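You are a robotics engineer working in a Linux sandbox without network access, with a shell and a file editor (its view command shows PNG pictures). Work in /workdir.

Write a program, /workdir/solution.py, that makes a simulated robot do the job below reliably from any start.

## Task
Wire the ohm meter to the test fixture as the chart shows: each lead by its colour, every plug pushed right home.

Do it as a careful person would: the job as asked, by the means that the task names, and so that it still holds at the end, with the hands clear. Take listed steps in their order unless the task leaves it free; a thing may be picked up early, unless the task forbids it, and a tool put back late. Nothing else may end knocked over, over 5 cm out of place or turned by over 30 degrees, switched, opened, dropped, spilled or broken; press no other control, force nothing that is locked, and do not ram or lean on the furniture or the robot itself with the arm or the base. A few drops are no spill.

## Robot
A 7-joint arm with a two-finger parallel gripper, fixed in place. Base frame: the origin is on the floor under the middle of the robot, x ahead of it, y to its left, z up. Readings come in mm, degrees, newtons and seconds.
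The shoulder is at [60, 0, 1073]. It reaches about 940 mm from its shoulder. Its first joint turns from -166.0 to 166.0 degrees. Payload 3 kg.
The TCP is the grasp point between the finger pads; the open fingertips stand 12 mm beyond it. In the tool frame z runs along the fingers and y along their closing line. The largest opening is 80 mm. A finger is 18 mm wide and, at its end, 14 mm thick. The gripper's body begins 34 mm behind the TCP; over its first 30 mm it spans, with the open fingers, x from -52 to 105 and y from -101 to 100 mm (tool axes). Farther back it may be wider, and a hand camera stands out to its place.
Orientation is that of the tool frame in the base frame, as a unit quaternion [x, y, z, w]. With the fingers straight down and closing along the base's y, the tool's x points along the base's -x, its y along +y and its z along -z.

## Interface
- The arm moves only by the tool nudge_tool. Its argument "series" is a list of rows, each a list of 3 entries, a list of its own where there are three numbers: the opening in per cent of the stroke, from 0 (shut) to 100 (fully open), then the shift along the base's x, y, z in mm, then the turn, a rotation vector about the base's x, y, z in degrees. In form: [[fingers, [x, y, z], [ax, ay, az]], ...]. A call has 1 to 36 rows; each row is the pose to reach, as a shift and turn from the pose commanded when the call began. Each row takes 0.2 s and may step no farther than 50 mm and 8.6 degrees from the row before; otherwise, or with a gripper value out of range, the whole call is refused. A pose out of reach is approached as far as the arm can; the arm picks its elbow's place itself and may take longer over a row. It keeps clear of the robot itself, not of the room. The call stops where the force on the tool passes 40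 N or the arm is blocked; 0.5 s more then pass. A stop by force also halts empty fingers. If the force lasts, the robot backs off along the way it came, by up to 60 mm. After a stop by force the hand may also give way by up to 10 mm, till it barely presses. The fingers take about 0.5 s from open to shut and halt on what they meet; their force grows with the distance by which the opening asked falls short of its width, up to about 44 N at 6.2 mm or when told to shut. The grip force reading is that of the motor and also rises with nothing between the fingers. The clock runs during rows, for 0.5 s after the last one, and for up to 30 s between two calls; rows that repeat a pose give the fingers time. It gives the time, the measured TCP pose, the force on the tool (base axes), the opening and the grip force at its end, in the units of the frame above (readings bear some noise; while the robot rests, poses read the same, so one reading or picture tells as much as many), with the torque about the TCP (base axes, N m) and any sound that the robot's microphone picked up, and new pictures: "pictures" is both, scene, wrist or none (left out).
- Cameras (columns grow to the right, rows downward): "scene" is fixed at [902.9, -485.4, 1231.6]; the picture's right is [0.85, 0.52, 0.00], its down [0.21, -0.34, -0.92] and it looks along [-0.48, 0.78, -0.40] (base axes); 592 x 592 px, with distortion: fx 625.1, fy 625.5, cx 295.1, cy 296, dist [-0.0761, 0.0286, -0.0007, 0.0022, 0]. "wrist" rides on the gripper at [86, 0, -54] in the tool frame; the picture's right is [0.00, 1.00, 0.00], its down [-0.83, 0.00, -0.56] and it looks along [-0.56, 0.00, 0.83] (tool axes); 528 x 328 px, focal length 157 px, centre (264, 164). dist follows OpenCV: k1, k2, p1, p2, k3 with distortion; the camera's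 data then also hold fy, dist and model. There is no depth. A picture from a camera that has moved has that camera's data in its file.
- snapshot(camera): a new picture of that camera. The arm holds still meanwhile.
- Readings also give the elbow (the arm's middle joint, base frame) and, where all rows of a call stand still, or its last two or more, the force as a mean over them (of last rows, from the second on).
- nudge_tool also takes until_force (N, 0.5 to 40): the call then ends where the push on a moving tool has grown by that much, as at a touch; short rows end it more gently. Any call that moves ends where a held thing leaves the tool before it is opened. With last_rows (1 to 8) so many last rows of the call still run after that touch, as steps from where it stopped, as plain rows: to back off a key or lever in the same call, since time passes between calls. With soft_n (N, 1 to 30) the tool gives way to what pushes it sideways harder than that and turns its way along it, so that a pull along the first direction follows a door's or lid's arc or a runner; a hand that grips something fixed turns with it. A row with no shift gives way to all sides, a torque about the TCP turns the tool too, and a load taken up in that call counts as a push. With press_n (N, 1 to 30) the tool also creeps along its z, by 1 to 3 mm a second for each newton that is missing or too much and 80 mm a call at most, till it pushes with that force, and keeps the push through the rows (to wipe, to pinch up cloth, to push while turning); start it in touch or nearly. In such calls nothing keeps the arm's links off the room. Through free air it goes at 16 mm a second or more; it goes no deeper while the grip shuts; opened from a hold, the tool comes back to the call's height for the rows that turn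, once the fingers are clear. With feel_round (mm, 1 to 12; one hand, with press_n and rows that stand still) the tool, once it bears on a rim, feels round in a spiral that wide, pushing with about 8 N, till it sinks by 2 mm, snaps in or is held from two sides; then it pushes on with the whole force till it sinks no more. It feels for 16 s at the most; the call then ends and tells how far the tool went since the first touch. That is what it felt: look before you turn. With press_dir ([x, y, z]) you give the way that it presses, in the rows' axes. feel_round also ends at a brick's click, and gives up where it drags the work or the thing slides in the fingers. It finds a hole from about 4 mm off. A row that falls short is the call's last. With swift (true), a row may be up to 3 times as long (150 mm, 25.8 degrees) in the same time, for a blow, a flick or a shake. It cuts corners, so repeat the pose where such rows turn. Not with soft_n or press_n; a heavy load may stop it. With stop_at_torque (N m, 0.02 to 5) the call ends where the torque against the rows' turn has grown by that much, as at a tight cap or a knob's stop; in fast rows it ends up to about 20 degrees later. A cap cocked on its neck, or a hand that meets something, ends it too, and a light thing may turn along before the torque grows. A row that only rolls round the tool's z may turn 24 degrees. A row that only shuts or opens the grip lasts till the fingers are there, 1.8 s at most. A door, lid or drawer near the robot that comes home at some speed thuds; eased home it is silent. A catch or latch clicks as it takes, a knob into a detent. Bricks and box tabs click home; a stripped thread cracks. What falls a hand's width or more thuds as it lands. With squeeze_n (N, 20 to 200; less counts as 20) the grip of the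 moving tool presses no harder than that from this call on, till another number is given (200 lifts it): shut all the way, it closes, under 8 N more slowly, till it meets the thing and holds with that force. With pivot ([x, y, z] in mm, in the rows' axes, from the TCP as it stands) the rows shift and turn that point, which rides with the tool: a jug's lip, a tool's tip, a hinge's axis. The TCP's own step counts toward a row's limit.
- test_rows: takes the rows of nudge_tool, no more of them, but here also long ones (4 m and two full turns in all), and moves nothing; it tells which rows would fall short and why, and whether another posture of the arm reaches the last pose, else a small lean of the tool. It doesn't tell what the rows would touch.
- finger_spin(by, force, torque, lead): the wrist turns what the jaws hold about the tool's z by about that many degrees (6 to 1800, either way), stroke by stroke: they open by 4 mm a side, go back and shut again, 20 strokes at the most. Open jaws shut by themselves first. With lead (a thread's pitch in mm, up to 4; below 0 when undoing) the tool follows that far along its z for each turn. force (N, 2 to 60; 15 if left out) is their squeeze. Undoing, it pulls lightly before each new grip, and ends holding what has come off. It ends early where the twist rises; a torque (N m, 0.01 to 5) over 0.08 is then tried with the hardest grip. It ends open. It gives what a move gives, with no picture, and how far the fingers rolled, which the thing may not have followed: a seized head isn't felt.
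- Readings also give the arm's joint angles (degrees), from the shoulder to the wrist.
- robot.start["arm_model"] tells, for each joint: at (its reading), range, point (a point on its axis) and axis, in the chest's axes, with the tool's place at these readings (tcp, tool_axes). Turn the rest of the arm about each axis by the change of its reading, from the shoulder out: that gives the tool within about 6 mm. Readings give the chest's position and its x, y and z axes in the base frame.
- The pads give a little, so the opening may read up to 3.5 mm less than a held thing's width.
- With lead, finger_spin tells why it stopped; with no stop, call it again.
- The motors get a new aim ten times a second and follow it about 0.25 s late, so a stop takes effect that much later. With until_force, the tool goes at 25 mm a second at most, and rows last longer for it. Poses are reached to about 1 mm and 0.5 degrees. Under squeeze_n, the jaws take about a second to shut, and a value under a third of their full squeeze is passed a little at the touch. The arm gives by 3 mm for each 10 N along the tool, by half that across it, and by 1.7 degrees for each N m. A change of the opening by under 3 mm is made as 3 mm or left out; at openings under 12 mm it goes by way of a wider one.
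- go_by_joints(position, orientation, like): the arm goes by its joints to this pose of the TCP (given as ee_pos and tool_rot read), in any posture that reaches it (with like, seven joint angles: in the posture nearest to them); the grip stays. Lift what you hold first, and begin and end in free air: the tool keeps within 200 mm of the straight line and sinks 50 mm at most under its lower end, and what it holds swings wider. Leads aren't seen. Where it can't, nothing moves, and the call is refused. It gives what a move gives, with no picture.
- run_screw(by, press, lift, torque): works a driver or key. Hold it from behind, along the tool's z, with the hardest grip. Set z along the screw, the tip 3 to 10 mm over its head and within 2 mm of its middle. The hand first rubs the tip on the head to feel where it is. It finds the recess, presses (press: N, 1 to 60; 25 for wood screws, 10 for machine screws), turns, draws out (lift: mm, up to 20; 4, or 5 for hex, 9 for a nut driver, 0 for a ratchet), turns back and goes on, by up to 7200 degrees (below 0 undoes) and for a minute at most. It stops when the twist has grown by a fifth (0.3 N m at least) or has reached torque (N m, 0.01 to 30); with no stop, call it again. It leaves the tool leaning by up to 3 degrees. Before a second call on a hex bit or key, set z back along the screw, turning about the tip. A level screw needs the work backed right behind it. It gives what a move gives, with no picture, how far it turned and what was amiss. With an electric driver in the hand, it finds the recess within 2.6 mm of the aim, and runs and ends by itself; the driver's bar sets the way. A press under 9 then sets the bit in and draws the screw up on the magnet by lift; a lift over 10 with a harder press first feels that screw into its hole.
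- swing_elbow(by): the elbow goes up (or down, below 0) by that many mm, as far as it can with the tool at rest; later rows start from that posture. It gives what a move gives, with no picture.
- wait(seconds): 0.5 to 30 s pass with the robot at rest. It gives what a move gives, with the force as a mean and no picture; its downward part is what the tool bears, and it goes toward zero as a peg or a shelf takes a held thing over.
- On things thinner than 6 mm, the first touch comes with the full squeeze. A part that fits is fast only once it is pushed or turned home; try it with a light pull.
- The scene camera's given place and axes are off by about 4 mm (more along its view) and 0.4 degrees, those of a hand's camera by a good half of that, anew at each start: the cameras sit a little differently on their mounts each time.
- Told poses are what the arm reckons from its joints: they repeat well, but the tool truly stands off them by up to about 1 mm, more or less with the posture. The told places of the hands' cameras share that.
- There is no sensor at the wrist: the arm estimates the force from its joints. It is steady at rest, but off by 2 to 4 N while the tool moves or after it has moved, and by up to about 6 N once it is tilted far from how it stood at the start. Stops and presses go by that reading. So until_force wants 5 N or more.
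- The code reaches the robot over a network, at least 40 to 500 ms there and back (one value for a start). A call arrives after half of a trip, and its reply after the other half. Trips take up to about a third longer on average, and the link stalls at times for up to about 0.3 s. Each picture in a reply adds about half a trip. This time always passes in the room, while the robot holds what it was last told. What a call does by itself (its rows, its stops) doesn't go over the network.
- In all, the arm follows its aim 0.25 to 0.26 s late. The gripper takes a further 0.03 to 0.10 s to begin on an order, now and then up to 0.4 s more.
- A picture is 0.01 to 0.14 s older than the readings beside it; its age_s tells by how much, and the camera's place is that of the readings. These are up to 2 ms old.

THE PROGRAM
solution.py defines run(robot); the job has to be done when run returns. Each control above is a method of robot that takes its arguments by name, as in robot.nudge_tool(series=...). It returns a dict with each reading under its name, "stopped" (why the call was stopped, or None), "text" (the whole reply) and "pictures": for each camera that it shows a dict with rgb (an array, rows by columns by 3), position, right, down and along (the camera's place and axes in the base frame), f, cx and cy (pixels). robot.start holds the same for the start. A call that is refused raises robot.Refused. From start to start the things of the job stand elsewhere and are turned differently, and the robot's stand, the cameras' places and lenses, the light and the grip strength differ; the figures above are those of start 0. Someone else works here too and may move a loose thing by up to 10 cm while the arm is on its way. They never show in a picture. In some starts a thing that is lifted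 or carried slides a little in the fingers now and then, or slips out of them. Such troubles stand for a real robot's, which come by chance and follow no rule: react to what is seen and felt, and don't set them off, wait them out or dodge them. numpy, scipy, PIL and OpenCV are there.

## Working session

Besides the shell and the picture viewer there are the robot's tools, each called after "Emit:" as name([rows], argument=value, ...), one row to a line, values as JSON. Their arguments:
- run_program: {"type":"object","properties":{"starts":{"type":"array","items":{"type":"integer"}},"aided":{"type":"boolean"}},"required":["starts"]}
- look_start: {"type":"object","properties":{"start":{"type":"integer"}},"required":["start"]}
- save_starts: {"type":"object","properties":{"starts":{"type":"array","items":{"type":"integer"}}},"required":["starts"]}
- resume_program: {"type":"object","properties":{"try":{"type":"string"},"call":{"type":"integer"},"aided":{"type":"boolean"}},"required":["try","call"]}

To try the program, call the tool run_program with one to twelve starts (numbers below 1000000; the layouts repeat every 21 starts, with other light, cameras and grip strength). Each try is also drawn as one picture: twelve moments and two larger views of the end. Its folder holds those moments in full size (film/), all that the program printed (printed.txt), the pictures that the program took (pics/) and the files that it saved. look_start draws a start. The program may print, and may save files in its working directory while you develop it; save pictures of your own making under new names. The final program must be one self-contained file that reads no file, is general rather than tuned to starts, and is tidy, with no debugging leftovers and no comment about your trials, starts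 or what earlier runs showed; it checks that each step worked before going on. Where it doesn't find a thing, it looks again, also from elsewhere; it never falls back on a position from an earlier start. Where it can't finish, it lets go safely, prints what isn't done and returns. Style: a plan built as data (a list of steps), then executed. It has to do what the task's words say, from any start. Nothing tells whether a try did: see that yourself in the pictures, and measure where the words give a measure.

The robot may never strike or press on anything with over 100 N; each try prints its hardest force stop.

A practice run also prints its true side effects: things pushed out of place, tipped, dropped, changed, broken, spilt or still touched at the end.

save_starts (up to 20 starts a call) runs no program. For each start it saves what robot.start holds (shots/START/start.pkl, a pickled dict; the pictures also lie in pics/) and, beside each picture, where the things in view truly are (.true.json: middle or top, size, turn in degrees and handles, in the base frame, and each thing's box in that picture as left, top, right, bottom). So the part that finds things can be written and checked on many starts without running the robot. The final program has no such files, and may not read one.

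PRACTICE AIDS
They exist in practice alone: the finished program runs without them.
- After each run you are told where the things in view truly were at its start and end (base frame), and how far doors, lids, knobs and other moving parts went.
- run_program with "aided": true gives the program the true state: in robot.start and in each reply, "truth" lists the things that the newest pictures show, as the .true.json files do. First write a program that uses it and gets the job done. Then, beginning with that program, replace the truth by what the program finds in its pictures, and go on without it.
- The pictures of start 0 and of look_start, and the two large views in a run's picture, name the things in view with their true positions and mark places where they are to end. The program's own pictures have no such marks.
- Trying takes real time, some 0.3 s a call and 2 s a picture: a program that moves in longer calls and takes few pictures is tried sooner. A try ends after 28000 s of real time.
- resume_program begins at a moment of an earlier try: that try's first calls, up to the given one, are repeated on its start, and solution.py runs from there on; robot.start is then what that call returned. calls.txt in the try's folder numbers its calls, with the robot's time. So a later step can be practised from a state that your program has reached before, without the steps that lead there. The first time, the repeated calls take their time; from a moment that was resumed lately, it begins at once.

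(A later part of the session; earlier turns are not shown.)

View /workdir/view/a.png

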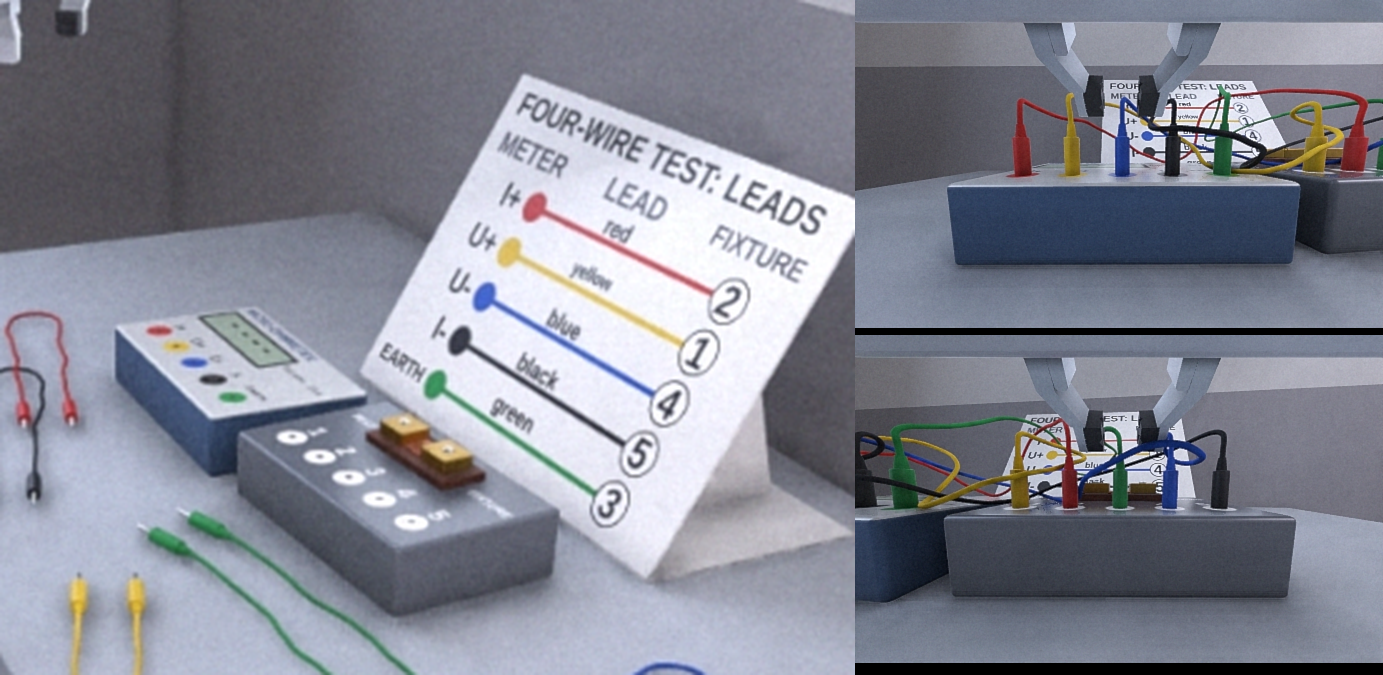

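View /workdir/view/b.png

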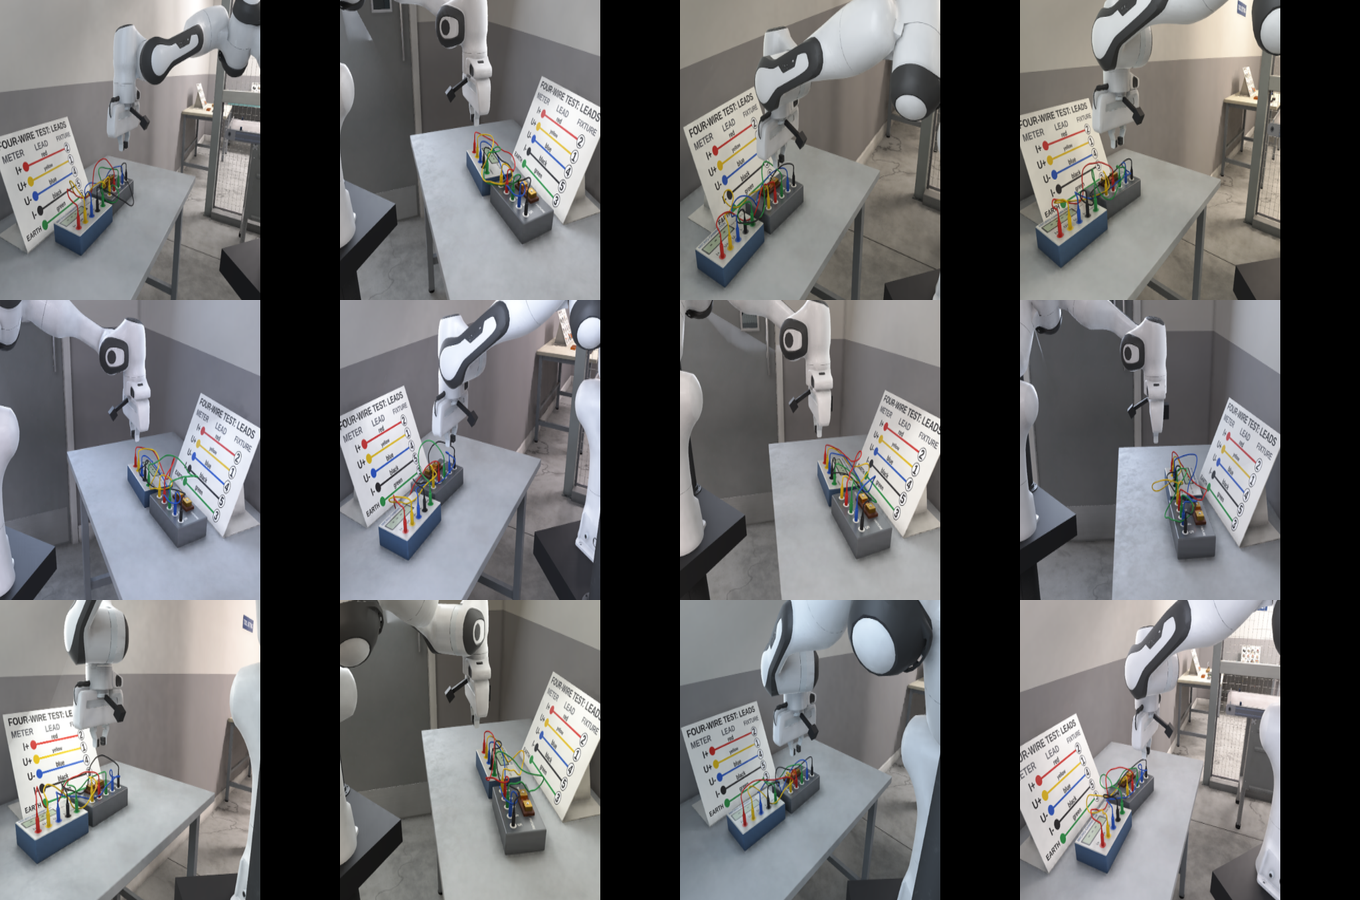

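Emit:
run_program(starts=[106,107,108,109,110,111,112,113,114,115,116,118])

```text
start 106: the program ran to its end; ended at 1114 s after 529 calls; force stops 0; side effects: none; picture: runs/037_start106/film.png
truly, at the start (base frame, mm): red lead middle [266.0, 556.0, 742.0]; red plug middle [380.0, 459.0, 746.0], turned -127.0 degrees; red plug middle [351.0, 432.0, 746.0], turned -133.0 degrees; yellow lead middle [516.0, 146.0, 744.0]; yellow plug middle [399.0, 243.0, 746.0], turned -118.0 degrees; yellow plug middle [428.0, 264.0, 746.0], turned -139.0 degrees; blue lead middle [755.0, 218.0, 742.0]; blue plug middle [682.0, 87.0, 746.0], turned 151.0 degrees; blue plug middle [650.0, 111.0, 746.0], turned 164.0 degrees; black lead middle [64.0, 527.0, 742.0]; black plug middle [199.0, 464.0, 746.0], turned 50.0 degrees; black plug middle [178.0, 430.0, 746.0], turned -8.0 degrees; green lead middle [462.0, 219.0, 743.0]; green plug middle [375.0, 345.0, 746.0], turned 26.0 degrees; green plug middle [416.0, 357.0, 746.0], turned 37.0 degrees; ohm meter middle [403.0, 580.0, 767.0], turned -45.0 degrees
truly, at the end (base frame, mm): red lead middle [451.0, 539.0, 858.0]; red plug middle [500.0, 400.0, 806.0], turned -138.0 degrees; red plug middle [320.0, 610.0, 806.0], turned -22.0 degrees; yellow lead middle [440.0, 511.0, 835.0]; yellow plug middle [348.0, 581.0, 806.0], turned -134.0 degrees; yellow plug middle [472.0, 428.0, 806.0], turned 40.0 degrees; blue lead middle [504.0, 486.0, 829.0]; blue plug middle [556.0, 343.0, 806.0], turned 81.0 degrees; blue plug middle [376.0, 553.0, 806.0], turned 41.0 degrees; black lead middle [494.0, 457.0, 828.0]; black plug middle [404.0, 525.0, 806.0], turned 36.0 degrees; black plug middle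 [584.0, 314.0, 806.0], turned -135.0 degrees; green lead middle [506.0, 442.0, 840.0]; green plug middle [433.0, 496.0, 806.0], turned 42.0 degrees; green plug middle [528.0, 371.0, 806.0], turned -103.0 degrees; test fixture middle [555.0, 398.0, 777.0], turned -46.0 degrees
All ten plugs are home.

start 107: the program ran to its end; ended at 1194 s after 577 calls; force stops 0; side effects: none; picture: runs/037_start107/film.png
truly, at the start (base frame, mm): red lead middle [208.0, 635.0, 742.0]; red plug middle [324.0, 542.0, 746.0], turned -125.0 degrees; red plug middle [296.0, 514.0, 746.0], turned -131.0 degrees; yellow lead middle [405.0, 282.0, 742.0]; yellow plug middle [288.0, 375.0, 746.0], turned -148.0 degrees; yellow plug middle [317.0, 403.0, 746.0], turned -145.0 degrees; blue lead middle [701.0, 250.0, 742.0]; blue plug middle [602.0, 137.0, 746.0], turned 139.0 degrees; blue plug middle [576.0, 167.0, 746.0], turned 152.0 degrees; black lead middle [109.0, 537.0, 741.0]; black plug middle [251.0, 489.0, 746.0], turned 63.0 degrees; black plug middle [233.0, 453.0, 746.0], turned 63.0 degrees; green lead middle [535.0, 387.0, 742.0]; green plug middle [392.0, 432.0, 746.0], turned -139.0 degrees; green plug middle [409.0, 468.0, 746.0], turned 77.0 degrees
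truly, at the end (base frame, mm): red lead middle [420.0, 627.0, 843.0]; red plug middle [284.0, 716.0, 806.0], turned -167.0 degrees; red plug middle [501.0, 517.0, 806.0], turned 50.0 degrees; yellow lead middle [424.0, 610.0, 833.0]; yellow plug middle [312.0, 687.0, 806.0], turned -178.0 degrees; yellow plug middle [469.0, 541.0, 806.0], turned 60.0 degrees; blue lead middle [480.0, 555.0, 825.0]; blue plug middle [341.0, 659.0, 806.0], turned -129.0 degrees; blue plug middle [565.0, 470.0, 806.0], turned 59.0 degrees; black lead middle [468.0, 558.0, 832.0]; black plug middle [369.0, 631.0, 806.0], turned 36.0 degrees; black plug middle [598.0, 446.0, 806.0], turned -78.0 degrees; green lead middle [508.0, 619.0, 832.0]; green plug middle [397.0, 603.0, 806.0], turned 148.0 degrees; green plug middle [533.0, 494.0, 806.0], turned -117.0 degrees; ohm meter middle [368.0, 686.0, 767.0], turned -45.0 degrees
All ten plugs are home.

start 108: the program ran to its end; ended at 1441 s after 708 calls; force stops 0; side effects: none; picture: runs/037_start108/film.png
truly, at the start (base frame, mm): red lead middle [265.0, 606.0, 742.0]; red plug middle [388.0, 521.0, 746.0], turned -121.0 degrees; red plug middle [361.0, 491.0, 746.0], turned -127.0 degrees; yellow lead middle [400.0, 222.0, 730.0]; yellow plug middle [326.0, 351.0, 746.0], turned 18.0 degrees; yellow plug middle [364.0, 364.0, 746.0], turned 18.0 degrees; blue lead middle [712.0, 303.0, 742.0]; blue plug middle [704.0, 153.0, 746.0], turned 177.0 degrees; blue plug middle [664.0, 161.0, 746.0], turned -170.0 degrees; black lead middle [179.0, 545.0, 742.0]; black plug middle [304.0, 463.0, 746.0], turned 25.0 degrees; black plug middle [278.0, 433.0, 746.0], turned -118.0 degrees; green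 lead middle [519.0, 318.0, 742.0]; green plug middle [399.0, 407.0, 746.0], turned -158.0 degrees; green plug middle [427.0, 436.0, 746.0], turned 58.0 degrees; test fixture middle [586.0, 480.0, 777.0], turned -52.0 degrees
truly, at the end (base frame, mm): red lead middle [389.0, 514.0, 784.0]; red plug middle [320.0, 680.0, 806.0], turned 175.0 degrees; red plug middle [399.0, 438.0, 746.0], turned -44.0 degrees; yellow lead middle [437.0, 606.0, 830.0]; yellow plug middle [506.0, 519.0, 806.0], turned 18.0 degrees; yellow plug middle [348.0, 652.0, 806.0], turned 108.0 degrees; blue lead middle [515.0, 559.0, 827.0]; blue plug middle [581.0, 425.0, 806.0], turned 69.0 degrees; blue plug middle [376.0, 624.0, 806.0], turned 48.0 degrees; black lead middle [498.0, 521.0, 834.0]; black plug middle [404.0, 595.0, 806.0], turned 53.0 degrees; black plug middle [605.0, 393.0, 806.0], turned -91.0 degrees; green lead middle [561.0, 569.0, 837.0]; green plug middle [556.0, 456.0, 806.0], turned 41.0 degrees; green plug middle [433.0, 567.0, 806.0], turned -40.0 degrees; ohm meter middle [403.0, 651.0, 767.0], turned -45.0 degrees
Setback: the way to the red plug in the fixture is blocked
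Setback: the way to the red plug in the fixture is blocked
Setback: the red lead slipped in the fingers
Not done: the red plug is not home in the fixture

start 109: the program ran to its end; ended at 1154 s after 544 calls; force stops 0; side effects: none; picture: runs/037_start109/film.png
truly, at the start (base frame, mm): red lead middle [142.0, 564.0, 742.0]; red plug middle [287.0, 533.0, 746.0], turned -74.0 degrees; red plug middle [276.0, 495.0, 746.0], turned -113.0 degrees; yellow lead middle [465.0, 176.0, 742.0]; yellow plug middle [347.0, 268.0, 746.0], turned -147.0 degrees; yellow plug middle [376.0, 296.0, 746.0], turned -144.0 degrees; blue lead middle [713.0, 244.0, 742.0]; blue plug middle [715.0, 94.0, 746.0], turned -171.0 degrees; blue plug middle [675.0, 99.0, 746.0], turned -169.0 degrees; black lead middle [106.0, 524.0, 744.0]; black plug middle [235.0, 454.0, 746.0], turned 60.0 degrees; black plug middle [216.0, 420.0, 746.0], turned 51.0 degrees; green lead middle [605.0, 238.0, 742.0]; green plug middle [492.0, 315.0, 746.0], turned -124.0 degrees; green plug middle [506.0, 352.0, 746.0], turned 76.0 degrees
truly, at the end (base frame, mm): red lead middle [473.0, 556.0, 844.0]; red plug middle [540.0, 418.0, 806.0], turned -140.0 degrees; red plug middle [320.0, 610.0, 806.0], turned 33.0 degrees; yellow lead middle [461.0, 512.0, 836.0]; yellow plug middle [348.0, 581.0, 806.0], turned 178.0 degrees; yellow plug middle [510.0, 445.0, 806.0], turned 56.0 degrees; blue lead middle [520.0, 450.0, 829.0]; blue plug middle [376.0, 553.0, 806.0], turned -131.0 degrees; blue plug middle [599.0, 364.0, 806.0], turned 43.0 degrees; black lead middle [553.0, 462.0, 841.0]; black plug middle [628.0, 337.0, 806.0], turned 81.0 degrees; black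 plug middle [404.0, 525.0, 806.0], turned 26.0 degrees; green lead middle [518.0, 523.0, 825.0]; green plug middle [433.0, 497.0, 806.0], turned 159.0 degrees; green plug middle [569.0, 391.0, 806.0], turned -130.0 degrees; ohm meter middle [403.0, 580.0, 767.0], turned -45.0 degrees
All ten plugs are home.

start 110: the program ran to its end; ended at 1253 s after 564 calls; force stops 0; side effects: none; picture: runs/037_start110/film.png
truly, at the start (base frame, mm): red lead middle [104.0, 708.0, 742.0]; red plug middle [213.0, 605.0, 746.0], turned -130.0 degrees; red plug middle [182.0, 580.0, 746.0], turned -136.0 degrees; yellow lead middle [357.0, 221.0, 741.0]; yellow plug middle [285.0, 353.0, 746.0], turned 21.0 degrees; yellow plug middle [322.0, 367.0, 746.0], turned 21.0 degrees; blue lead middle [556.0, 285.0, 742.0]; blue plug middle [477.0, 158.0, 746.0], turned 160.0 degrees; blue plug middle [446.0, 183.0, 746.0], turned -161.0 degrees; black lead middle [138.0, 570.0, 742.0]; black plug middle [223.0, 444.0, 746.0], turned -3.0 degrees; black plug middle [184.0, 432.0, 746.0], turned -156.0 degrees; green lead middle [413.0, 327.0, 742.0]; green plug middle [340.0, 458.0, 746.0], turned 138.0 degrees; green plug middle [378.0, 472.0, 746.0], turned 55.0 degrees; test fixture middle [487.0, 529.0, 777.0], turned -50.0 degrees
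truly, at the end (base frame, mm): red lead middle [348.0, 646.0, 857.0]; red plug middle [214.0, 716.0, 806.0], turned -145.0 degrees; red plug middle [432.0, 535.0, 806.0], turned 148.0 degrees; yellow lead middle [357.0, 631.0, 833.0]; yellow plug middle [242.0, 687.0, 806.0], turned -165.0 degrees; yellow plug middle [406.0, 566.0, 806.0], turned 48.0 degrees; blue lead middle [403.0, 564.0, 828.0]; blue plug middle [270.0, 659.0, 806.0], turned -120.0 degrees; blue plug middle [483.0, 474.0, 806.0], turned 46.0 degrees; black lead middle [421.0, 566.0, 841.0]; black plug middle [509.0, 443.0, 806.0], turned 86.0 degrees; black plug middle [298.0, 631.0, 806.0], turned 39.0 degrees; green lead middle [469.0, 583.0, 844.0]; green plug middle [327.0, 603.0, 806.0], turned 49.0 degrees; green plug middle [457.0, 504.0, 806.0], turned -31.0 degrees; ohm meter middle [297.0, 686.0, 767.0], turned -45.0 degrees
All ten plugs are home.

start 111: the program ran to its end; ended at 1099 s after 541 calls; force stops 0; side effects: none; picture: runs/037_start111/film.png
truly, at the start (base frame, mm): red lead middle [308.0, 599.0, 742.0]; red plug middle [457.0, 585.0, 746.0], turned -99.0 degrees; red plug middle [447.0, 546.0, 746.0], turned -87.0 degrees; yellow lead middle [565.0, 346.0, 742.0]; yellow plug middle [427.0, 410.0, 746.0], turned -132.0 degrees; yellow plug middle [452.0, 442.0, 746.0], turned 68.0 degrees; blue lead middle [732.0, 333.0, 743.0]; blue plug middle [708.0, 183.0, 746.0], turned 178.0 degrees; blue plug middle [673.0, 197.0, 746.0], turned 135.0 degrees; black lead middle [320.0, 658.0, 744.0]; black plug middle [369.0, 518.0, 746.0], turned -173.0 degrees; black plug middle [328.0, 507.0, 746.0], turned 39.0 degrees; green lead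 middle [637.0, 354.0, 743.0]; green plug middle [519.0, 441.0, 746.0], turned -128.0 degrees; green plug middle [538.0, 469.0, 746.0], turned -145.0 degrees
truly, at the end (base frame, mm): red lead middle [534.0, 700.0, 837.0]; red plug middle [596.0, 554.0, 807.0], turned -149.0 degrees; red plug middle [390.0, 751.0, 806.0], turned 44.0 degrees; yellow lead middle [558.0, 683.0, 828.0]; yellow plug middle [573.0, 587.0, 806.0], turned 25.0 degrees; yellow plug middle [419.0, 723.0, 806.0], turned 41.0 degrees; blue lead middle [574.0, 580.0, 828.0]; blue plug middle [447.0, 694.0, 806.0], turned -144.0 degrees; blue plug middle [641.0, 489.0, 806.0], turned 38.0 degrees; black lead middle [555.0, 606.0, 847.0]; black plug middle [475.0, 666.0, 806.0], turned 52.0 degrees; black plug middle [664.0, 456.0, 806.0], turned -146.0 degrees; green lead middle [640.0, 618.0, 838.0]; green plug middle [618.0, 522.0, 806.0], turned -63.0 degrees; green plug middle [504.0, 638.0, 806.0], turned -74.0 degrees; ohm meter middle [474.0, 721.0, 767.0], turned -45.0 degrees
All ten plugs are home.

start 112: the program ran to its end; ended at 1003 s after 485 calls; force stops 0; side effects: none; picture: runs/037_start112/film.png
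truly, at the start (base frame, mm): red lead middle [139.0, 624.0, 742.0]; red plug middle [255.0, 530.0, 746.0], turned -125.0 degrees; red plug middle [226.0, 502.0, 746.0], turned -132.0 degrees; yellow lead middle [471.0, 263.0, 743.0]; yellow plug middle [328.0, 311.0, 746.0], turned -138.0 degrees; yellow plug middle [345.0, 344.0, 746.0], turned 10.0 degrees; blue lead middle [742.0, 193.0, 742.0]; blue plug middle [607.0, 128.0, 746.0], turned 116.0 degrees; blue plug middle [595.0, 166.0, 746.0], turned 129.0 degrees; black lead middle [170.0, 515.0, 742.0]; black plug middle [284.0, 418.0, 746.0], turned -13.0 degrees; black plug middle [254.0, 391.0, 746.0], turned -110.0 degrees; green lead middle [417.0, 348.0, 743.0]; green plug middle [307.0, 450.0, 746.0], turned 40.0 degrees; green plug middle [339.0, 475.0, 746.0], turned 40.0 degrees
truly, at the end (base frame, mm): red lead middle [385.0, 574.0, 840.0]; red plug middle [249.0, 680.0, 806.0], turned 178.0 degrees; red plug middle [454.0, 489.0, 806.0], turned 38.0 degrees; yellow lead middle [388.0, 578.0, 832.0]; yellow plug middle [277.0, 652.0, 806.0], turned -175.0 degrees; yellow plug middle [425.0, 516.0, 806.0], turned 50.0 degrees; blue lead middle [441.0, 521.0, 825.0]; blue plug middle [305.0, 624.0, 806.0], turned -121.0 degrees; blue plug middle [513.0, 435.0, 806.0], turned 56.0 degrees; black lead middle [466.0, 514.0, 828.0]; black plug middle [334.0, 595.0, 806.0], turned -122.0 degrees; black plug middle [543.0, 408.0, 806.0], turned 56.0 degrees; green lead middle [501.0, 538.0, 845.0]; green plug middle [362.0, 567.0, 806.0], turned 47.0 degrees; green plug middle [484.0, 462.0, 806.0], turned -24.0 degrees; ohm meter middle [332.0, 651.0, 767.0], turned -45.0 degrees
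All ten plugs are home.

start 113: the program ran to its end; ended at 1176 s after 586 calls; force stops 0; side effects: none; picture: runs/037_start113/film.png
truly, at the start (base frame, mm): red lead middle [222.0, 649.0, 742.0]; red plug middle [333.0, 548.0, 746.0], turned -129.0 degrees; red plug middle [302.0, 522.0, 746.0], turned -135.0 degrees; yellow lead middle [501.0, 231.0, 742.0]; yellow plug middle [368.0, 300.0, 746.0], turned -136.0 degrees; yellow plug middle [391.0, 332.0, 746.0], turned -133.0 degrees; blue lead middle [744.0, 339.0, 742.0]; blue plug middle [696.0, 197.0, 746.0], turned 170.0 degrees; blue plug middle [660.0, 215.0, 746.0], turned 164.0 degrees; black lead middle [242.0, 518.0, 742.0]; black plug middle [334.0, 400.0, 746.0], turned -24.0 degrees; black plug middle [300.0, 380.0, 746.0], turned -122.0 degrees; green lead middle [592.0, 317.0, 742.0]; green plug middle [477.0, 391.0, 746.0], turned -121.0 degrees; green plug middle [490.0, 429.0, 746.0], turned 78.0 degrees; ohm meter middle [403.0, 651.0, 767.0], turned -45.0 degrees
truly, at the end (base frame, mm): red lead middle [411.0, 610.0, 839.0]; red plug middle [320.0, 680.0, 806.0], turned 49.0 degrees; red plug middle [550.0, 505.0, 806.0], turned -18.0 degrees; yellow lead middle [454.0, 619.0, 833.0]; yellow plug middle [348.0, 652.0, 806.0], turned -117.0 degrees; yellow plug middle [520.0, 532.0, 806.0], turned 52.0 degrees; blue lead middle [516.0, 584.0, 843.0]; blue plug middle [608.0, 451.0, 806.0], turned 45.0 degrees; blue plug middle [376.0, 624.0, 806.0], turned -96.0 degrees; black lead middle [518.0, 540.0, 825.0]; black plug middle [404.0, 595.0, 806.0], turned 51.0 degrees; black plug middle [638.0, 424.0, 806.0], turned -158.0 degrees; green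 lead middle [528.0, 487.0, 813.0]; green plug middle [433.0, 567.0, 806.0], turned -163.0 degrees; green plug middle [579.0, 478.0, 806.0], turned -51.0 degrees; ohm meter middle [403.0, 651.0, 767.0], turned -45.0 degrees
All ten plugs are home.

start 114: the program ran to its end; ended at 1275 s after 626 calls; force stops 0; side effects: none; picture: runs/037_start114/film.png
truly, at the start (base frame, mm): red lead middle [156.0, 529.0, 743.0]; red plug middle [306.0, 497.0, 746.0], turned -130.0 degrees; red plug middle [290.0, 476.0, 746.0], turned -110.0 degrees; yellow lead middle [425.0, 117.0, 724.0]; yellow plug middle [356.0, 246.0, 746.0], turned 15.0 degrees; yellow plug middle [395.0, 257.0, 746.0], turned 15.0 degrees; blue lead middle [773.0, 92.0, 742.0]; blue plug middle [630.0, 46.0, 746.0], turned 108.0 degrees; blue plug middle [623.0, 85.0, 746.0], turned 121.0 degrees; black lead middle [227.0, 491.0, 744.0]; black plug middle [304.0, 362.0, 746.0], turned -156.0 degrees; black plug middle [267.0, 346.0, 746.0], turned -154.0 degrees; green lead middle [507.0, 211.0, 742.0]; green plug middle [407.0, 323.0, 746.0], turned -170.0 degrees; green plug middle [440.0, 345.0, 746.0], turned 47.0 degrees; test fixture middle [584.0, 399.0, 777.0], turned -60.0 degrees
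truly, at the end (base frame, mm): red lead middle [464.0, 560.0, 844.0]; red plug middle [531.0, 415.0, 806.0], turned -142.0 degrees; red plug middle [320.0, 610.0, 806.0], turned 55.0 degrees; yellow lead middle [452.0, 544.0, 834.0]; yellow plug middle [348.0, 581.0, 806.0], turned -123.0 degrees; yellow plug middle [511.0, 449.0, 806.0], turned 97.0 degrees; blue lead middle [514.0, 479.0, 825.0]; blue plug middle [571.0, 345.0, 806.0], turned 76.0 degrees; blue plug middle [376.0, 553.0, 806.0], turned 40.0 degrees; black lead middle [490.0, 444.0, 834.0]; black plug middle [404.0, 525.0, 806.0], turned 46.0 degrees; black plug middle [591.0, 311.0, 806.0], turned -140.0 degrees; green lead middle [559.0, 489.0, 831.0]; green plug middle [551.0, 380.0, 806.0], turned 35.0 degrees; green plug middle [433.0, 496.0, 806.0], turned -14.0 degrees; ohm meter middle [403.0, 580.0, 767.0], turned -45.0 degrees
Setback: the red lead slipped in the fingers
All ten plugs are home.

start 115: the program ran to its end; ended at 1151 s after 562 calls; force stops 0; side effects: none; picture: runs/037_start115/film.png
truly, at the start (base frame, mm): red lead middle [132.0, 724.0, 742.0]; red plug middle [265.0, 655.0, 746.0], turned -113.0 degrees; red plug middle [243.0, 623.0, 746.0], turned -119.0 degrees; yellow lead middle [404.0, 284.0, 734.0]; yellow plug middle [349.0, 421.0, 746.0], turned 7.0 degrees; yellow plug middle [387.0, 433.0, 746.0], turned 13.0 degrees; blue lead middle [733.0, 365.0, 742.0]; blue plug middle [671.0, 228.0, 746.0], turned 156.0 degrees; blue plug middle [637.0, 250.0, 746.0], turned 168.0 degrees; black lead middle [112.0, 630.0, 742.0]; black plug middle [238.0, 548.0, 746.0], turned 26.0 degrees; black plug middle [212.0, 518.0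, 746.0], turned -118.0 degrees; green lead middle [386.0, 375.0, 744.0]; green plug middle [292.0, 493.0, 746.0], turned -150.0 degrees; green plug middle [327.0, 513.0, 746.0], turned -151.0 degrees
truly, at the end (base frame, mm): red lead middle [465.0, 684.0, 853.0]; red plug middle [536.0, 565.0, 806.0], turned -157.0 degrees; red plug middle [319.0, 751.0, 806.0], turned 40.0 degrees; yellow lead middle [421.0, 746.0, 839.0]; yellow plug middle [508.0, 593.0, 806.0], turned -33.0 degrees; yellow plug middle [348.0, 723.0, 806.0], turned -18.0 degrees; blue lead middle [539.0, 646.0, 824.0]; blue plug middle [376.0, 694.0, 806.0], turned -133.0 degrees; blue plug middle [592.0, 508.0, 806.0], turned 47.0 degrees; black lead middle [522.0, 541.0, 815.0]; black plug middle [620.0, 480.0, 806.0], turned 41.0 degrees; black plug middle [404.0, 666.0, 806.0], turned -123.0 degrees; green lead middle [533.0, 564.0, 821.0]; green plug middle [564.0, 536.0, 806.0], turned 106.0 degrees; green plug middle [433.0, 638.0, 806.0], turned 38.0 degrees; ohm meter middle [403.0, 721.0, 767.0], turned -45.0 degrees
Setback: the yellow plug sits badly in the fingers
Setback: the yellow plug sits badly in the fingers
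All ten plugs are home.

start 116: the program ran to its end; ended at 1104 s after 574 calls; force stops 0; side effects: none; picture: runs/037_start116/film.png
truly, at the start (base frame, mm): red lead middle [270.0, 570.0, 742.0]; red plug middle [343.0, 439.0, 746.0], turned -147.0 degrees; red plug middle [306.0, 425.0, 746.0], turned -153.0 degrees; yellow lead middle [543.0, 183.0, 742.0]; yellow plug middle [401.0, 232.0, 746.0], turned -127.0 degrees; yellow plug middle [419.0, 268.0, 746.0], turned -126.0 degrees; blue lead middle [684.0, 163.0, 742.0]; blue plug middle [682.0, 13.0, 746.0], turned -157.0 degrees; blue plug middle [643.0, 18.0, 746.0], turned -94.0 degrees; black lead middle [230.0, 480.0, 742.0]; black plug middle [308.0, 352.0, 746.0], turned -31.0 degrees; black plug middle [272.0, 336.0, 746.0], turned -128.0 degrees; green lead middle [459.0, 239.0, 746.0]; green plug middle [370.0, 357.0, 746.0], turned 66.0 degrees; green plug middle [405.0, 377.0, 746.0], turned 33.0 degrees
truly, at the end (base frame, mm): red lead middle [516.0, 521.0, 842.0]; red plug middle [355.0, 574.0, 806.0], turned -127.0 degrees; red plug middle [581.0, 389.0, 806.0], turned 28.0 degrees; yellow lead middle [512.0, 475.0, 843.0]; yellow plug middle [383.0, 546.0, 806.0], turned -169.0 degrees; yellow plug middle [549.0, 413.0, 806.0], turned 48.0 degrees; blue lead middle [555.0, 417.0, 829.0]; blue plug middle [412.0, 518.0, 806.0], turned -145.0 degrees; blue plug middle [645.0, 341.0, 806.0], turned 53.0 degrees; black lead middle [584.0, 432.0, 839.0]; black plug middle [677.0, 317.0, 806.0], turned 84.0 degrees; black plug middle [440.0, 489.0, 806.0], turned 37.0 degrees; green lead middle [577.0, 420.0, 837.0]; green plug middle [468.0, 461.0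, 806.0], turned 49.0 degrees; green plug middle [613.0, 365.0, 806.0], turned -98.0 degrees; ohm meter middle [438.0, 544.0, 767.0], turned -45.0 degrees
All ten plugs are home.

start 118: the program ran to its end; ended at 1357 s after 590 calls; force stops 0; side effects: none; picture: runs/037_start118/film.png
truly, at the start (base frame, mm): red lead middle [176.0, 721.0, 742.0]; red plug middle [302.0, 639.0, 746.0], turned -119.0 degrees; red plug middle [276.0, 609.0, 746.0], turned -125.0 degrees; yellow lead middle [467.0, 407.0, 742.0]; yellow plug middle [321.0, 437.0, 746.0], turned -121.0 degrees; yellow plug middle [334.0, 475.0, 746.0], turned -118.0 degrees; blue lead middle [704.0, 347.0, 743.0]; blue plug middle [614.0, 223.0, 746.0], turned 138.0 degrees; blue plug middle [590.0, 254.0, 746.0], turned -42.0 degrees; black lead middle [97.0, 619.0, 740.0]; black plug middle [241.0, 582.0, 746.0], turned 69.0 degrees; black plug middle [227.0, 545.0, 746.0], turned 69.0 degrees; green lead middle [604.0, 426.0, 744.0]; green plug middle [467.0, 488.0, 746.0], turned -122.0 degrees; green plug middle [489.0, 521.0, 746.0], turned -123.0 degrees
truly, at the end (base frame, mm): red lead middle [445.0, 730.0, 839.0]; red plug middle [517.0, 603.0, 806.0], turned -165.0 degrees; red plug middle [284.0, 786.0, 806.0], turned 39.0 degrees; yellow lead middle [434.0, 680.0, 833.0]; yellow plug middle [312.0, 758.0, 806.0], turned -142.0 degrees; yellow plug middle [490.0, 633.0, 806.0], turned 45.0 degrees; blue lead middle [475.0, 624.0, 818.0]; blue plug middle [341.0, 730.0, 806.0], turned -140.0 degrees; blue plug middle [571.0, 544.0, 806.0], turned 37.0 degrees; black lead middle [465.0, 621.0, 818.0]; black plug middle [369.0, 701.0, 806.0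], turned 18.0 degrees; black plug middle [597.0, 514.0, 806.0], turned 64.0 degrees; green lead middle [492.0, 591.0, 834.0]; green plug middle [398.0, 673.0, 806.0], turned 141.0 degrees; green plug middle [544.0, 574.0, 806.0], turned 32.0 degrees; ohm meter middle [368.0, 757.0, 767.0], turned -45.0 degrees
All ten plugs are home.
```

```bash
cd /workdir; cat dev/mont.py | head -30; ls runs/037_start108/pics | grep png | tail -42 | tr '\n' ' '; echo; tail -190 runs/037_start108/calls.txt | awk '{printf "%s:%s%s ", $1, $2, substr($4,1,1)}'
```

```text
"""mont.py run:pic,pic ...: crops of wrist pictures"""
import sys,cv2,numpy as np
T=[]
for a in sys.argv[1:]:
    r,ps=a.split(':')
    for p in ps.split(','):
        im=cv2.imread(f'/workdir/runs/{r}/pics/{int(p):03d}_wrist.png')[40:300,134:394]
        im=cv2.resize(im,None,fx=1.2,fy=1.2); cv2.putText(im,f'{r[-2:]}:{p}',(4,16),0,0.6,(0,255,255),2); T.append(im)
while len(T)%4: T.append(0*T[0])
cv2.imwrite('/workdir/view/a.png',np.vstack([np.hstack(T[i:i+4]) for i in range(0,len(T),4)]))
487_wrist.png 493_wrist.png 510_wrist.png 522_wrist.png 526_wrist.png 533_wrist.png 543_wrist.png 554_wrist.png 558_wrist.png 562_wrist.png 568_wrist.png 572_wrist.png 576_wrist.png 587_wrist.png 591_wrist.png 595_wrist.png 601_wrist.png 605_wrist.png 609_wrist.png 620_wrist.png 624_wrist.png 628_wrist.png 634_wrist.png 638_wrist.png 642_wrist.png 649_wrist.png 650_wrist.png 704_wrist.png 709_wrist.png 713_wrist.png 717_wrist.png 722_wrist.png 727_wrist.png 731_wrist.png 735_wrist.png 740_wrist.png 744_wrist.png 749_wrist.png 755_wrist.png 759_wrist.png 763_wrist.png 768_wrist.png 
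519:1131.4g 520:1134.0n 521:1134.8n 522:1136.8n 523:1138.0g 524:1141.4n 525:1144.8n 526:1147.2n 527:1148.9n 528:1150.0g 529:1151.1g 530:1153.2n 531:1154.1n 532:1156.1n 533:1157.2g 534:1159.0n 535:1159.9n 536:1161.9n 537:1163.2g 538:1165.1n 539:1166.0n 540:1167.9n 541:1169.1g 542:1170.2g 543:1172.0g 544:1174.6n 545:1175.5n 546:1177.4n 547:1178.4g 548:1180.2n 549:1181.1n 550:1183.0n 551:1184.3g 552:1186.2n 553:1187.0n 554:1189.4n 555:1190.5g 556:1193.9n 557:1197.3n 558:1199.7n 559:1201.3n 560:1203.1g 561:1204.9g 562:1206.9n 563:1208.5n 564:1210.7n 565:1211.7g 566:1213.6n 567:1214.5n 568:1216.4n 569:1217.8g 570:1219.7n 571:1220.5n 572:1222.5n 573:1223.8g 574:1224.8g 575:1226.1g 576:1227.9n 577:1228.8n 578:1230.7n 579:1231.7g 580:1233.6n 581:1234.4n 582:1236.4n 583:1237.5g 584:1239.3n 585:1240.2n 586:1242.2n 587:1243.2g 588:1246.7n 589:1249.7n 590:1251.2n 591:1253.0n 592:1254.5n 593:1255.4n 594:1258.4n 595:1260.8n 596:1264.6n 597:1265.6n 598:1266.8n 599:1268.6n 600:1270.8n 601:1272.2n 602:1273.5n 603:1275.1n 604:1276.5n 605:1277.8n 606:1279.5n 607:1280.9n 608:1282.2n 609:1283.9n 610:1285.3n 611:1286.6n 612:1288.4n 613:1289.8n 614:1291.1n 615:1292.9n 616:1294.3n 617:1295.6n 618:1297.4n 619:1298.9n 620:1300.7n 621:1302.0n 622:1304.0n 623:1305.7n 624:1307.6n 625:1308.8n 626:1310.9n 627:1313.0n 628:1314.8n 629:1316.3n 630:1320.9n 631:1322.0n 632:1324.8n 633:1326.9n 634:1328.5n 635:1330.0g 636:1331.6g 637:1333.1g 638:1334.3n 639:1337.3n 640:1339.8n 641:1341.5n 642:1342.5g 643:1343.6g 644:1344.7g 645:1345.5n 646:1348.2g 647:1349.7g 648:1351.2g 649:1353.0n 650:1353.9n 651:1355.8n 652:1356.9g 653:1358.7n 654:1359.6n 655:1361.7n 656:1363.0g 657:1364.9n 658:1365.8n 659:1367.7n 660:1369.2g 661:1370.7g 662:1372.1g 663:1373.0n 664:1375.6g 665:1377.2g 666:1378.7g 667:1380.7n 668:1381.5n 669:1383.5n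 670:1384.5g 671:1386.3n 672:1387.2n 673:1389.1n 674:1390.4g 675:1392.3n 676:1393.1n 677:1395.1n 678:1396.2g 679:1397.2g 680:1399.0n 681:1399.9n 682:1401.9n 683:1403.1g 684:1404.9n 685:1405.8n 686:1407.8n 687:1409.2g 688:1411.1n 689:1411.9n 690:1414.0n 691:1415.2g 692:1417.0g 693:1418.2g 694:1420.8n 695:1421.7n 696:1423.6n 697:1424.6g 698:1426.5n 699:1427.3n 700:1429.3n 701:1430.5g 702:1432.4n 703:1433.4n 704:1435.3n 705:1436.8g 706:1438.3g 707:1439.8g 708:1440.6n 
```

View /workdir/runs/037_start108/film.png

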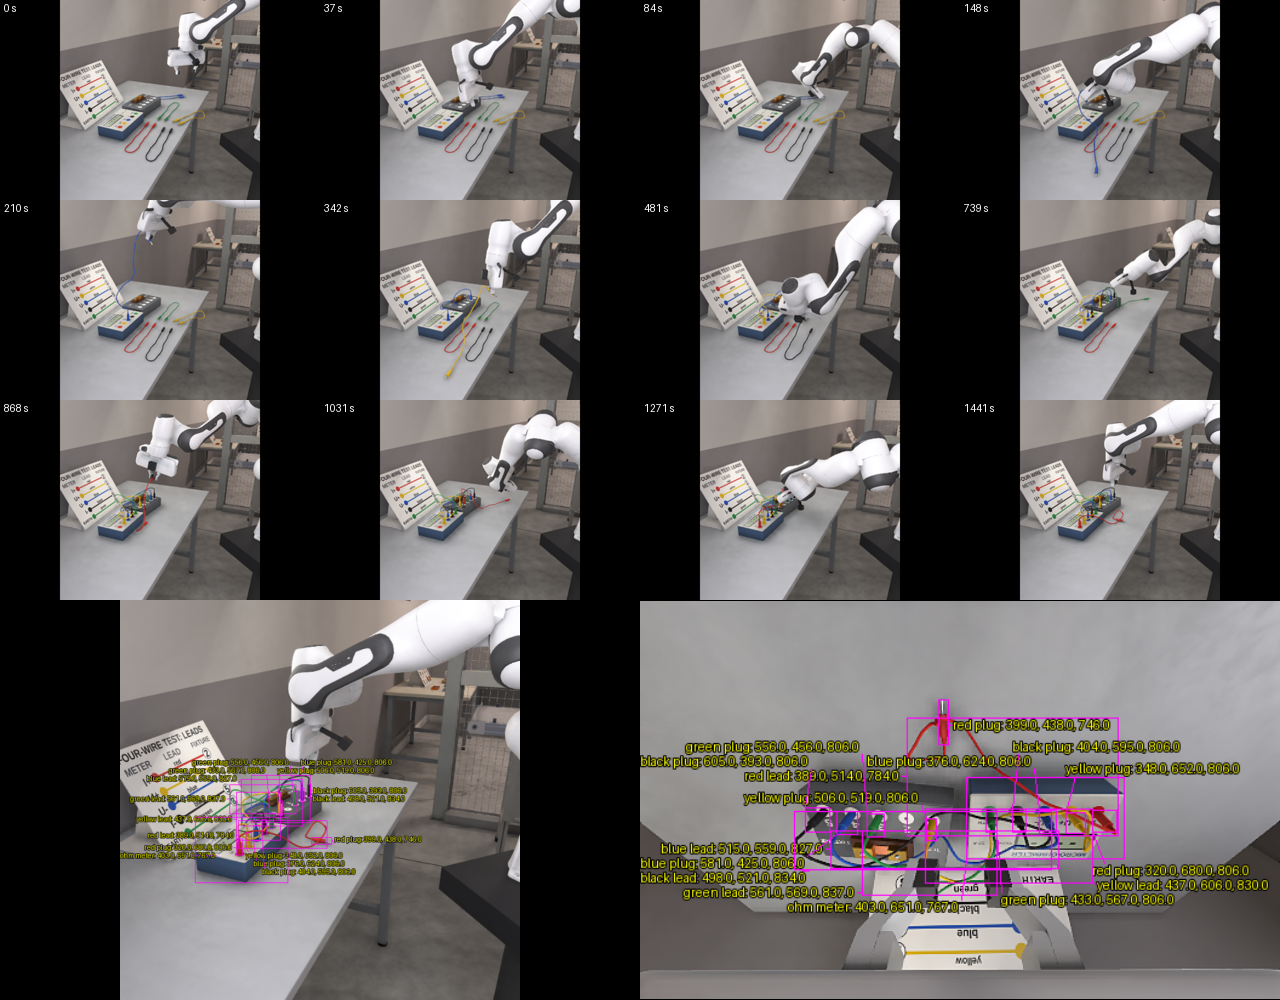

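```bash
cd /workdir; python3 dev/mont.py 037_start108:543,568,572,576,601,605,634,638,649,650,704,709; sed -n '/def look_at_hold/,/^    def [a-z_]*(self.*:$/p' src/*.py | head -50; grep -n -A14 'def check_hold' src/*.py | cut -d- -f3- | cut -c1-150
```

```text
    def look_at_hold(self):
        """Sees from the newest picture how far the plug has slid in a leaning grip."""
        self.check_hold()
        view, usual = View(self.arm.reply, self.arm.mount), usual_hold(self.held.colour)
        view.tints = tints_of(view, self.bench.grey)
        slide = barrel_end(view, usual.moved(view.tool, view.tcp))
        note("slide", slide, in_hand(self))  # dbg
        if slide is None or slide > 8:
            raise Trouble(f"the {usual.colour} plug sits badly in the fingers")
        self.hold(usual.moved(np.eye(3), slide * usual.axis))
        return slide

    def take_plug(self, found, kinds):
src/h_pick.py:118:    def check_hold(self):
        if self.arm.width < self.least_width:
            raise Upset(f"the {self.held.colour} lead slipped in the fingers")

    def look_at_hold(self):
        """Sees from the newest picture how far the plug has slid in a leaning grip."""
        self.check_hold()
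        view, usual = View(self.arm.reply, self.arm.mount), usual_hold(self.held.colour)
        view.tints = tints_of(view, self.bench.grey)
        slide = barrel_end(view, usual.moved(view.tool, view.tcp))
        note("slide", slide, in_hand(self))  # dbg
        if slide is None or slide > 8:
            raise Trouble(f"the {usual.colour} plug sits badly in the fingers")
        self.hold(usual.moved(np.eye(3), slide * usual.axis))
        return slide
```

View /workdir/view/a.png

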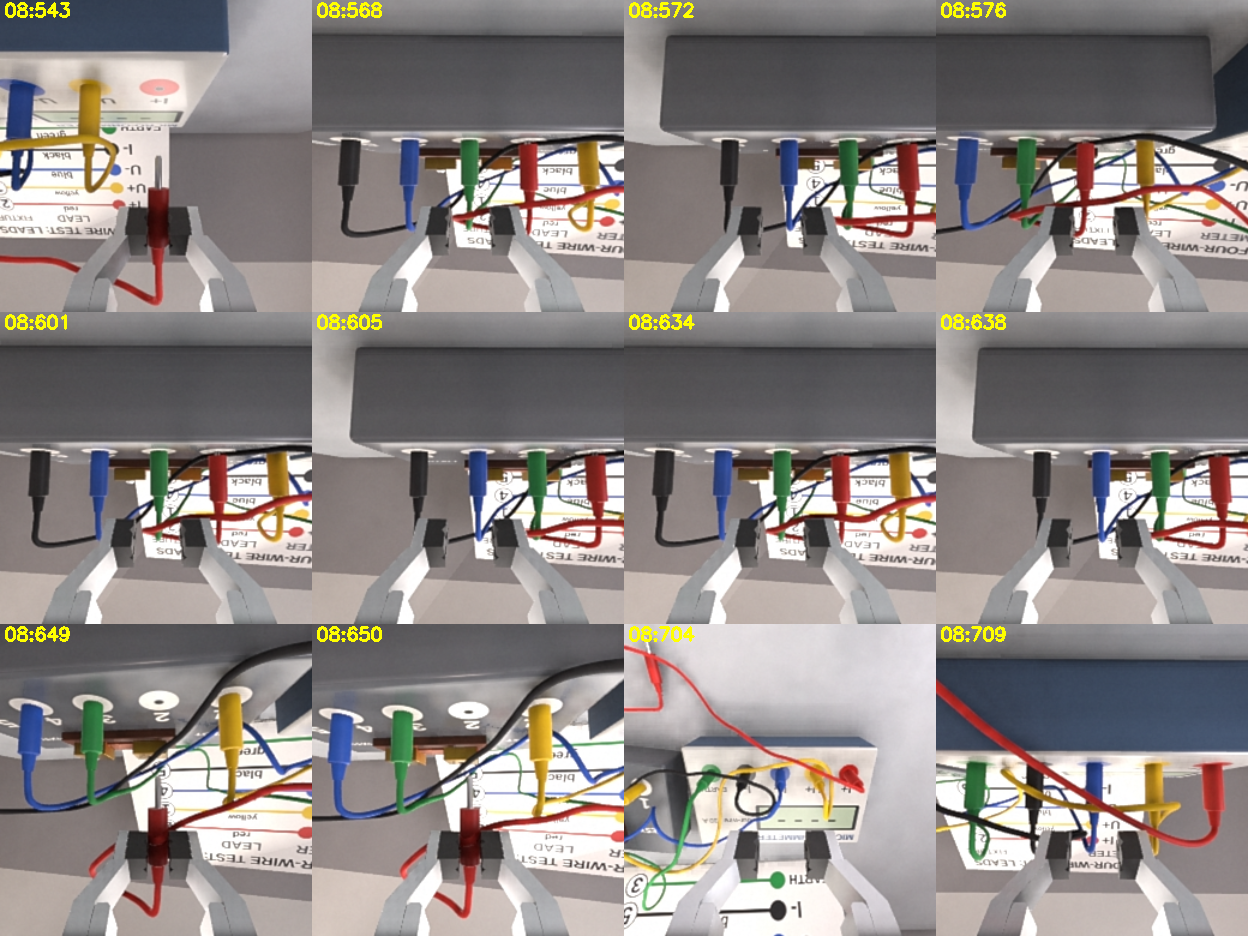

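```bash
cd /workdir; cat src/e_arm.py
```

```text
# ---------------------------------------------------------------- the arm

class Arm:
    """Moves in absolute poses, and keeps the newest readings."""

    def __init__(self, robot):
        self.robot, self.reply = robot, robot.start
        self.kinematics = Kinematics(robot.start)
        self.opening, self.mount, self.heard = STROKE, np.zeros(6), ""

    @property
    def place(self):
        return np.array(self.reply["ee_pos"], float)

    @property
    def tool(self):
        return Rotation.from_quat(self.reply["tool_rot"]).as_matrix()

    @property
    def joints(self):
        return np.radians(self.reply["joint angles"])

    @property
    def force(self):
        return np.array(self.reply["contact_force"], float)

    @property
    def width(self):
        return self.reply["width"]

    def receive(self, reply):
        self.reply = reply
        self.heard += reply.get("heard") or ""
        return reply["stopped"]

    def count(self, sound):
        """How often a sound was heard since this was last asked."""
        times, self.heard = self.heard.count(sound), self.heard.replace(sound, "")
        return times

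    def nudge(self, poses, **options):
        place, tool, grip = self.place, self.tool, 100.0 * self.opening / STROKE
        rows = [[grip, (p - place).tolist(), Rotation.from_matrix(r @ tool.T).as_rotvec(degrees=True).tolist()]
                for p, r in poses]
        try:
            return self.receive(self.robot.nudge_tool(series=rows, **options))
        except self.robot.Refused as refusal:
            raise Trouble(f"a move was refused: {refusal}") from refusal

    def stay(self, rows=1, **options):
        return self.nudge([(self.place, self.tool)] * rows, **options)

    def set_fingers(self, opening):
        if opening != self.opening:
            self.opening = opening
            self.stay(2)

    def line(self, place, tool=None, step=25.0, **options):
        """Goes straight to a pose, step mm a row. Gives why it was stopped, SHORT, or None."""
        start, first = self.place, self.tool
        twist = Rotation.from_matrix((first if tool is None else tool) @ first.T).as_rotvec()
        count = int(max(np.linalg.norm(place - start) / step, np.degrees(np.linalg.norm(twist)) / 6)) + 1
        poses = [(start + (place - start) * s, Rotation.from_rotvec(twist * s).as_matrix() @ first)
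                 for s in np.arange(1, count + 1) / count]
        for i in range(0, count, 34):
            stopped = self.nudge(poses[i:i + 34], **options)
            if stopped:
                return stopped
            if "out of reach" in self.reply["text"] and np.linalg.norm(self.place - place) > 20:
                return SHORT
        return None

    def pull(self, place, tool, force):
        """Goes straight unless a cord holds the hand back. The force reading jumps as the motors set off, so only a
        second stop counts."""
        return self.line(place, tool, 12, until_force=force) and self.line(place, tool, 12, until_force=force)

    def relax(self):
        """Takes back the aim by as much as the arm has given way."""
        self.nudge([(self.place + GIVE * self.force * s, self.tool) for s in (0.5, 1.0)])

    def route(self, goal, place, gap):
        """Postures from here to goal whose TCP goes straight to place, or in an arch if it must."""
        start, shift = self.joints, place - self.place
        legs = int(max(np.degrees(abs(goal - start).max()) / 32, np.linalg.norm(shift) / 110)) + 1
        for arch in (0, 40, 90, 160):
            s = np.linspace(0, 1, 4 * max(legs, 3 if arch else 1) + 1)
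            line = self.place + np.outer(s, shift) + np.outer(arch * abs(np.sin(np.pi * s)) ** 0.7, UP)
            stops = self.kinematics.follow((start + np.outer(s, goal - start))[::4], line[::4])
            stops[0], stops[-1] = start, goal
            gaps = gap(np.column_stack([np.interp(s, s[::4], joint) for joint in stops.T]))
            at_ends = min(gaps[0], gaps[-1])
            if gaps.min() >= min(20, at_ends - 2 - 0.3 * abs(at_ends)):
                return stops[1:]
        return None

    def hop(self, place, tool, joints):
        """One leg of a route: by the joints or, where the robot finds no way so, straight. False if it falls short."""
        try:
            stopped = self.receive(self.robot.go_by_joints(position=place.tolist(), like=np.degrees(joints).tolist(),
                                                           orientation=Rotation.from_matrix(tool).as_quat().tolist()))
        except self.robot.Refused:
            note("refused", np.degrees(self.joints[:3]).round(), np.degrees(joints[:3]).round())  # dbg
            stopped = self.line(place, tool, step=15)
        if stopped and stopped != SHORT:
            raise Upset("the arm was stopped on its way: " + stopped)
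        return not stopped

    def travel(self, place, tool, goals, gap):
        """Goes to the first of the postures goals that it can get into by a free route. False if there is none."""
        for goal in 2 * goals:
            stops = self.route(goal, place, gap)
            if stops is None:
                note("no route")  # dbg
                continue
            places, tools = self.kinematics.forward(stops)[:2]
            places[-1], tools[-1] = place, tool
            arrived = [self.hop(*leg) for leg in zip(places, tools, stops)][-1]
            if arrived and abs(self.joints - goal).max() < 1:
                return True
            note("posture off", arrived, np.degrees(self.joints).round(), np.degrees(goal).round())  # dbg
        return False

    def look(self):
        self.stay(pictures="wrist")
        return View(self.reply, self.mount)
```

```bash
cd /workdir; nproc; for d in runs/037_*; do echo "$(basename $d) $(tail -1 $d/calls.txt | cut -d' ' -f1,2) $(stat -c %y $d/printed.txt | cut -c12-19) $(stat -c %y $d/pics/000_scene.png | cut -c12-19) $(stat -c %y $d/film.png | cut -c12-19)"; done; for d in runs/036_* runs/035_*; do echo "$(basename $d) $(tail -1 $d/calls.txt | cut -d' ' -f1,2) $(stat -c %y $d/film.png | cut -c12-19)"; done | paste - - -
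```

```text
2
037_start106 521 1114.3 03:03:39 00:00:00 00:00:00
037_start107 577 1194.3 03:09:41 00:00:00 00:00:00
037_start108 708 1440.6 03:20:05 00:00:00 00:00:00
037_start109 532 1153.7 03:04:22 00:00:00 00:00:00
037_start110 540 1252.2 03:07:22 00:00:00 00:00:00
037_start111 541 1098.5 03:05:24 00:00:00 00:00:00
037_start112 483 1002.6 03:03:08 00:00:00 00:00:00
037_start113 586 1176.3 03:06:08 00:00:00 00:00:00
037_start114 617 1274.4 03:09:29 00:00:00 00:00:00
037_start115 562 1150.6 03:08:33 00:00:00 00:00:00
037_start116 556 1103.6 03:06:33 00:00:00 00:00:00
037_start118 590 1356.9 03:16:57 00:00:00 00:00:00
036_start100 565 1163.6 00:00:00	036_start101 623 1243.5 00:00:00	036_start102 561 1335.1 00:00:00
036_start103 544 1234.6 00:00:00	036_start104 640 1433.9 00:00:00	036_start105 500 1081.7 00:00:00
036_start94 596 1362.9 00:00:00	036_start95 533 1176.5 00:00:00	036_start96 591 1273.2 00:00:00
036_start97 578 1375.1 00:00:00	036_start98 506 1165.2 00:00:00	036_start99 470 1032.6 00:00:00
035_start73 659 1452.1 00:00:00	035_start74 591 1382.4 00:00:00	035_start76 535 1101.5 00:00:00
035_start83 596 1246.6 00:00:00	035_start84 493 1051.3 00:00:00	035_start85 599 1215.4 00:00:00
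035_start86 668 1496.4 00:00:00	035_start88 522 1080.7 00:00:00	035_start89 532 1184.1 00:00:00
035_start90 602 1295.7 00:00:00	035_start91 473 1018.8 00:00:00	035_start93 589 1205.5 00:00:00
```

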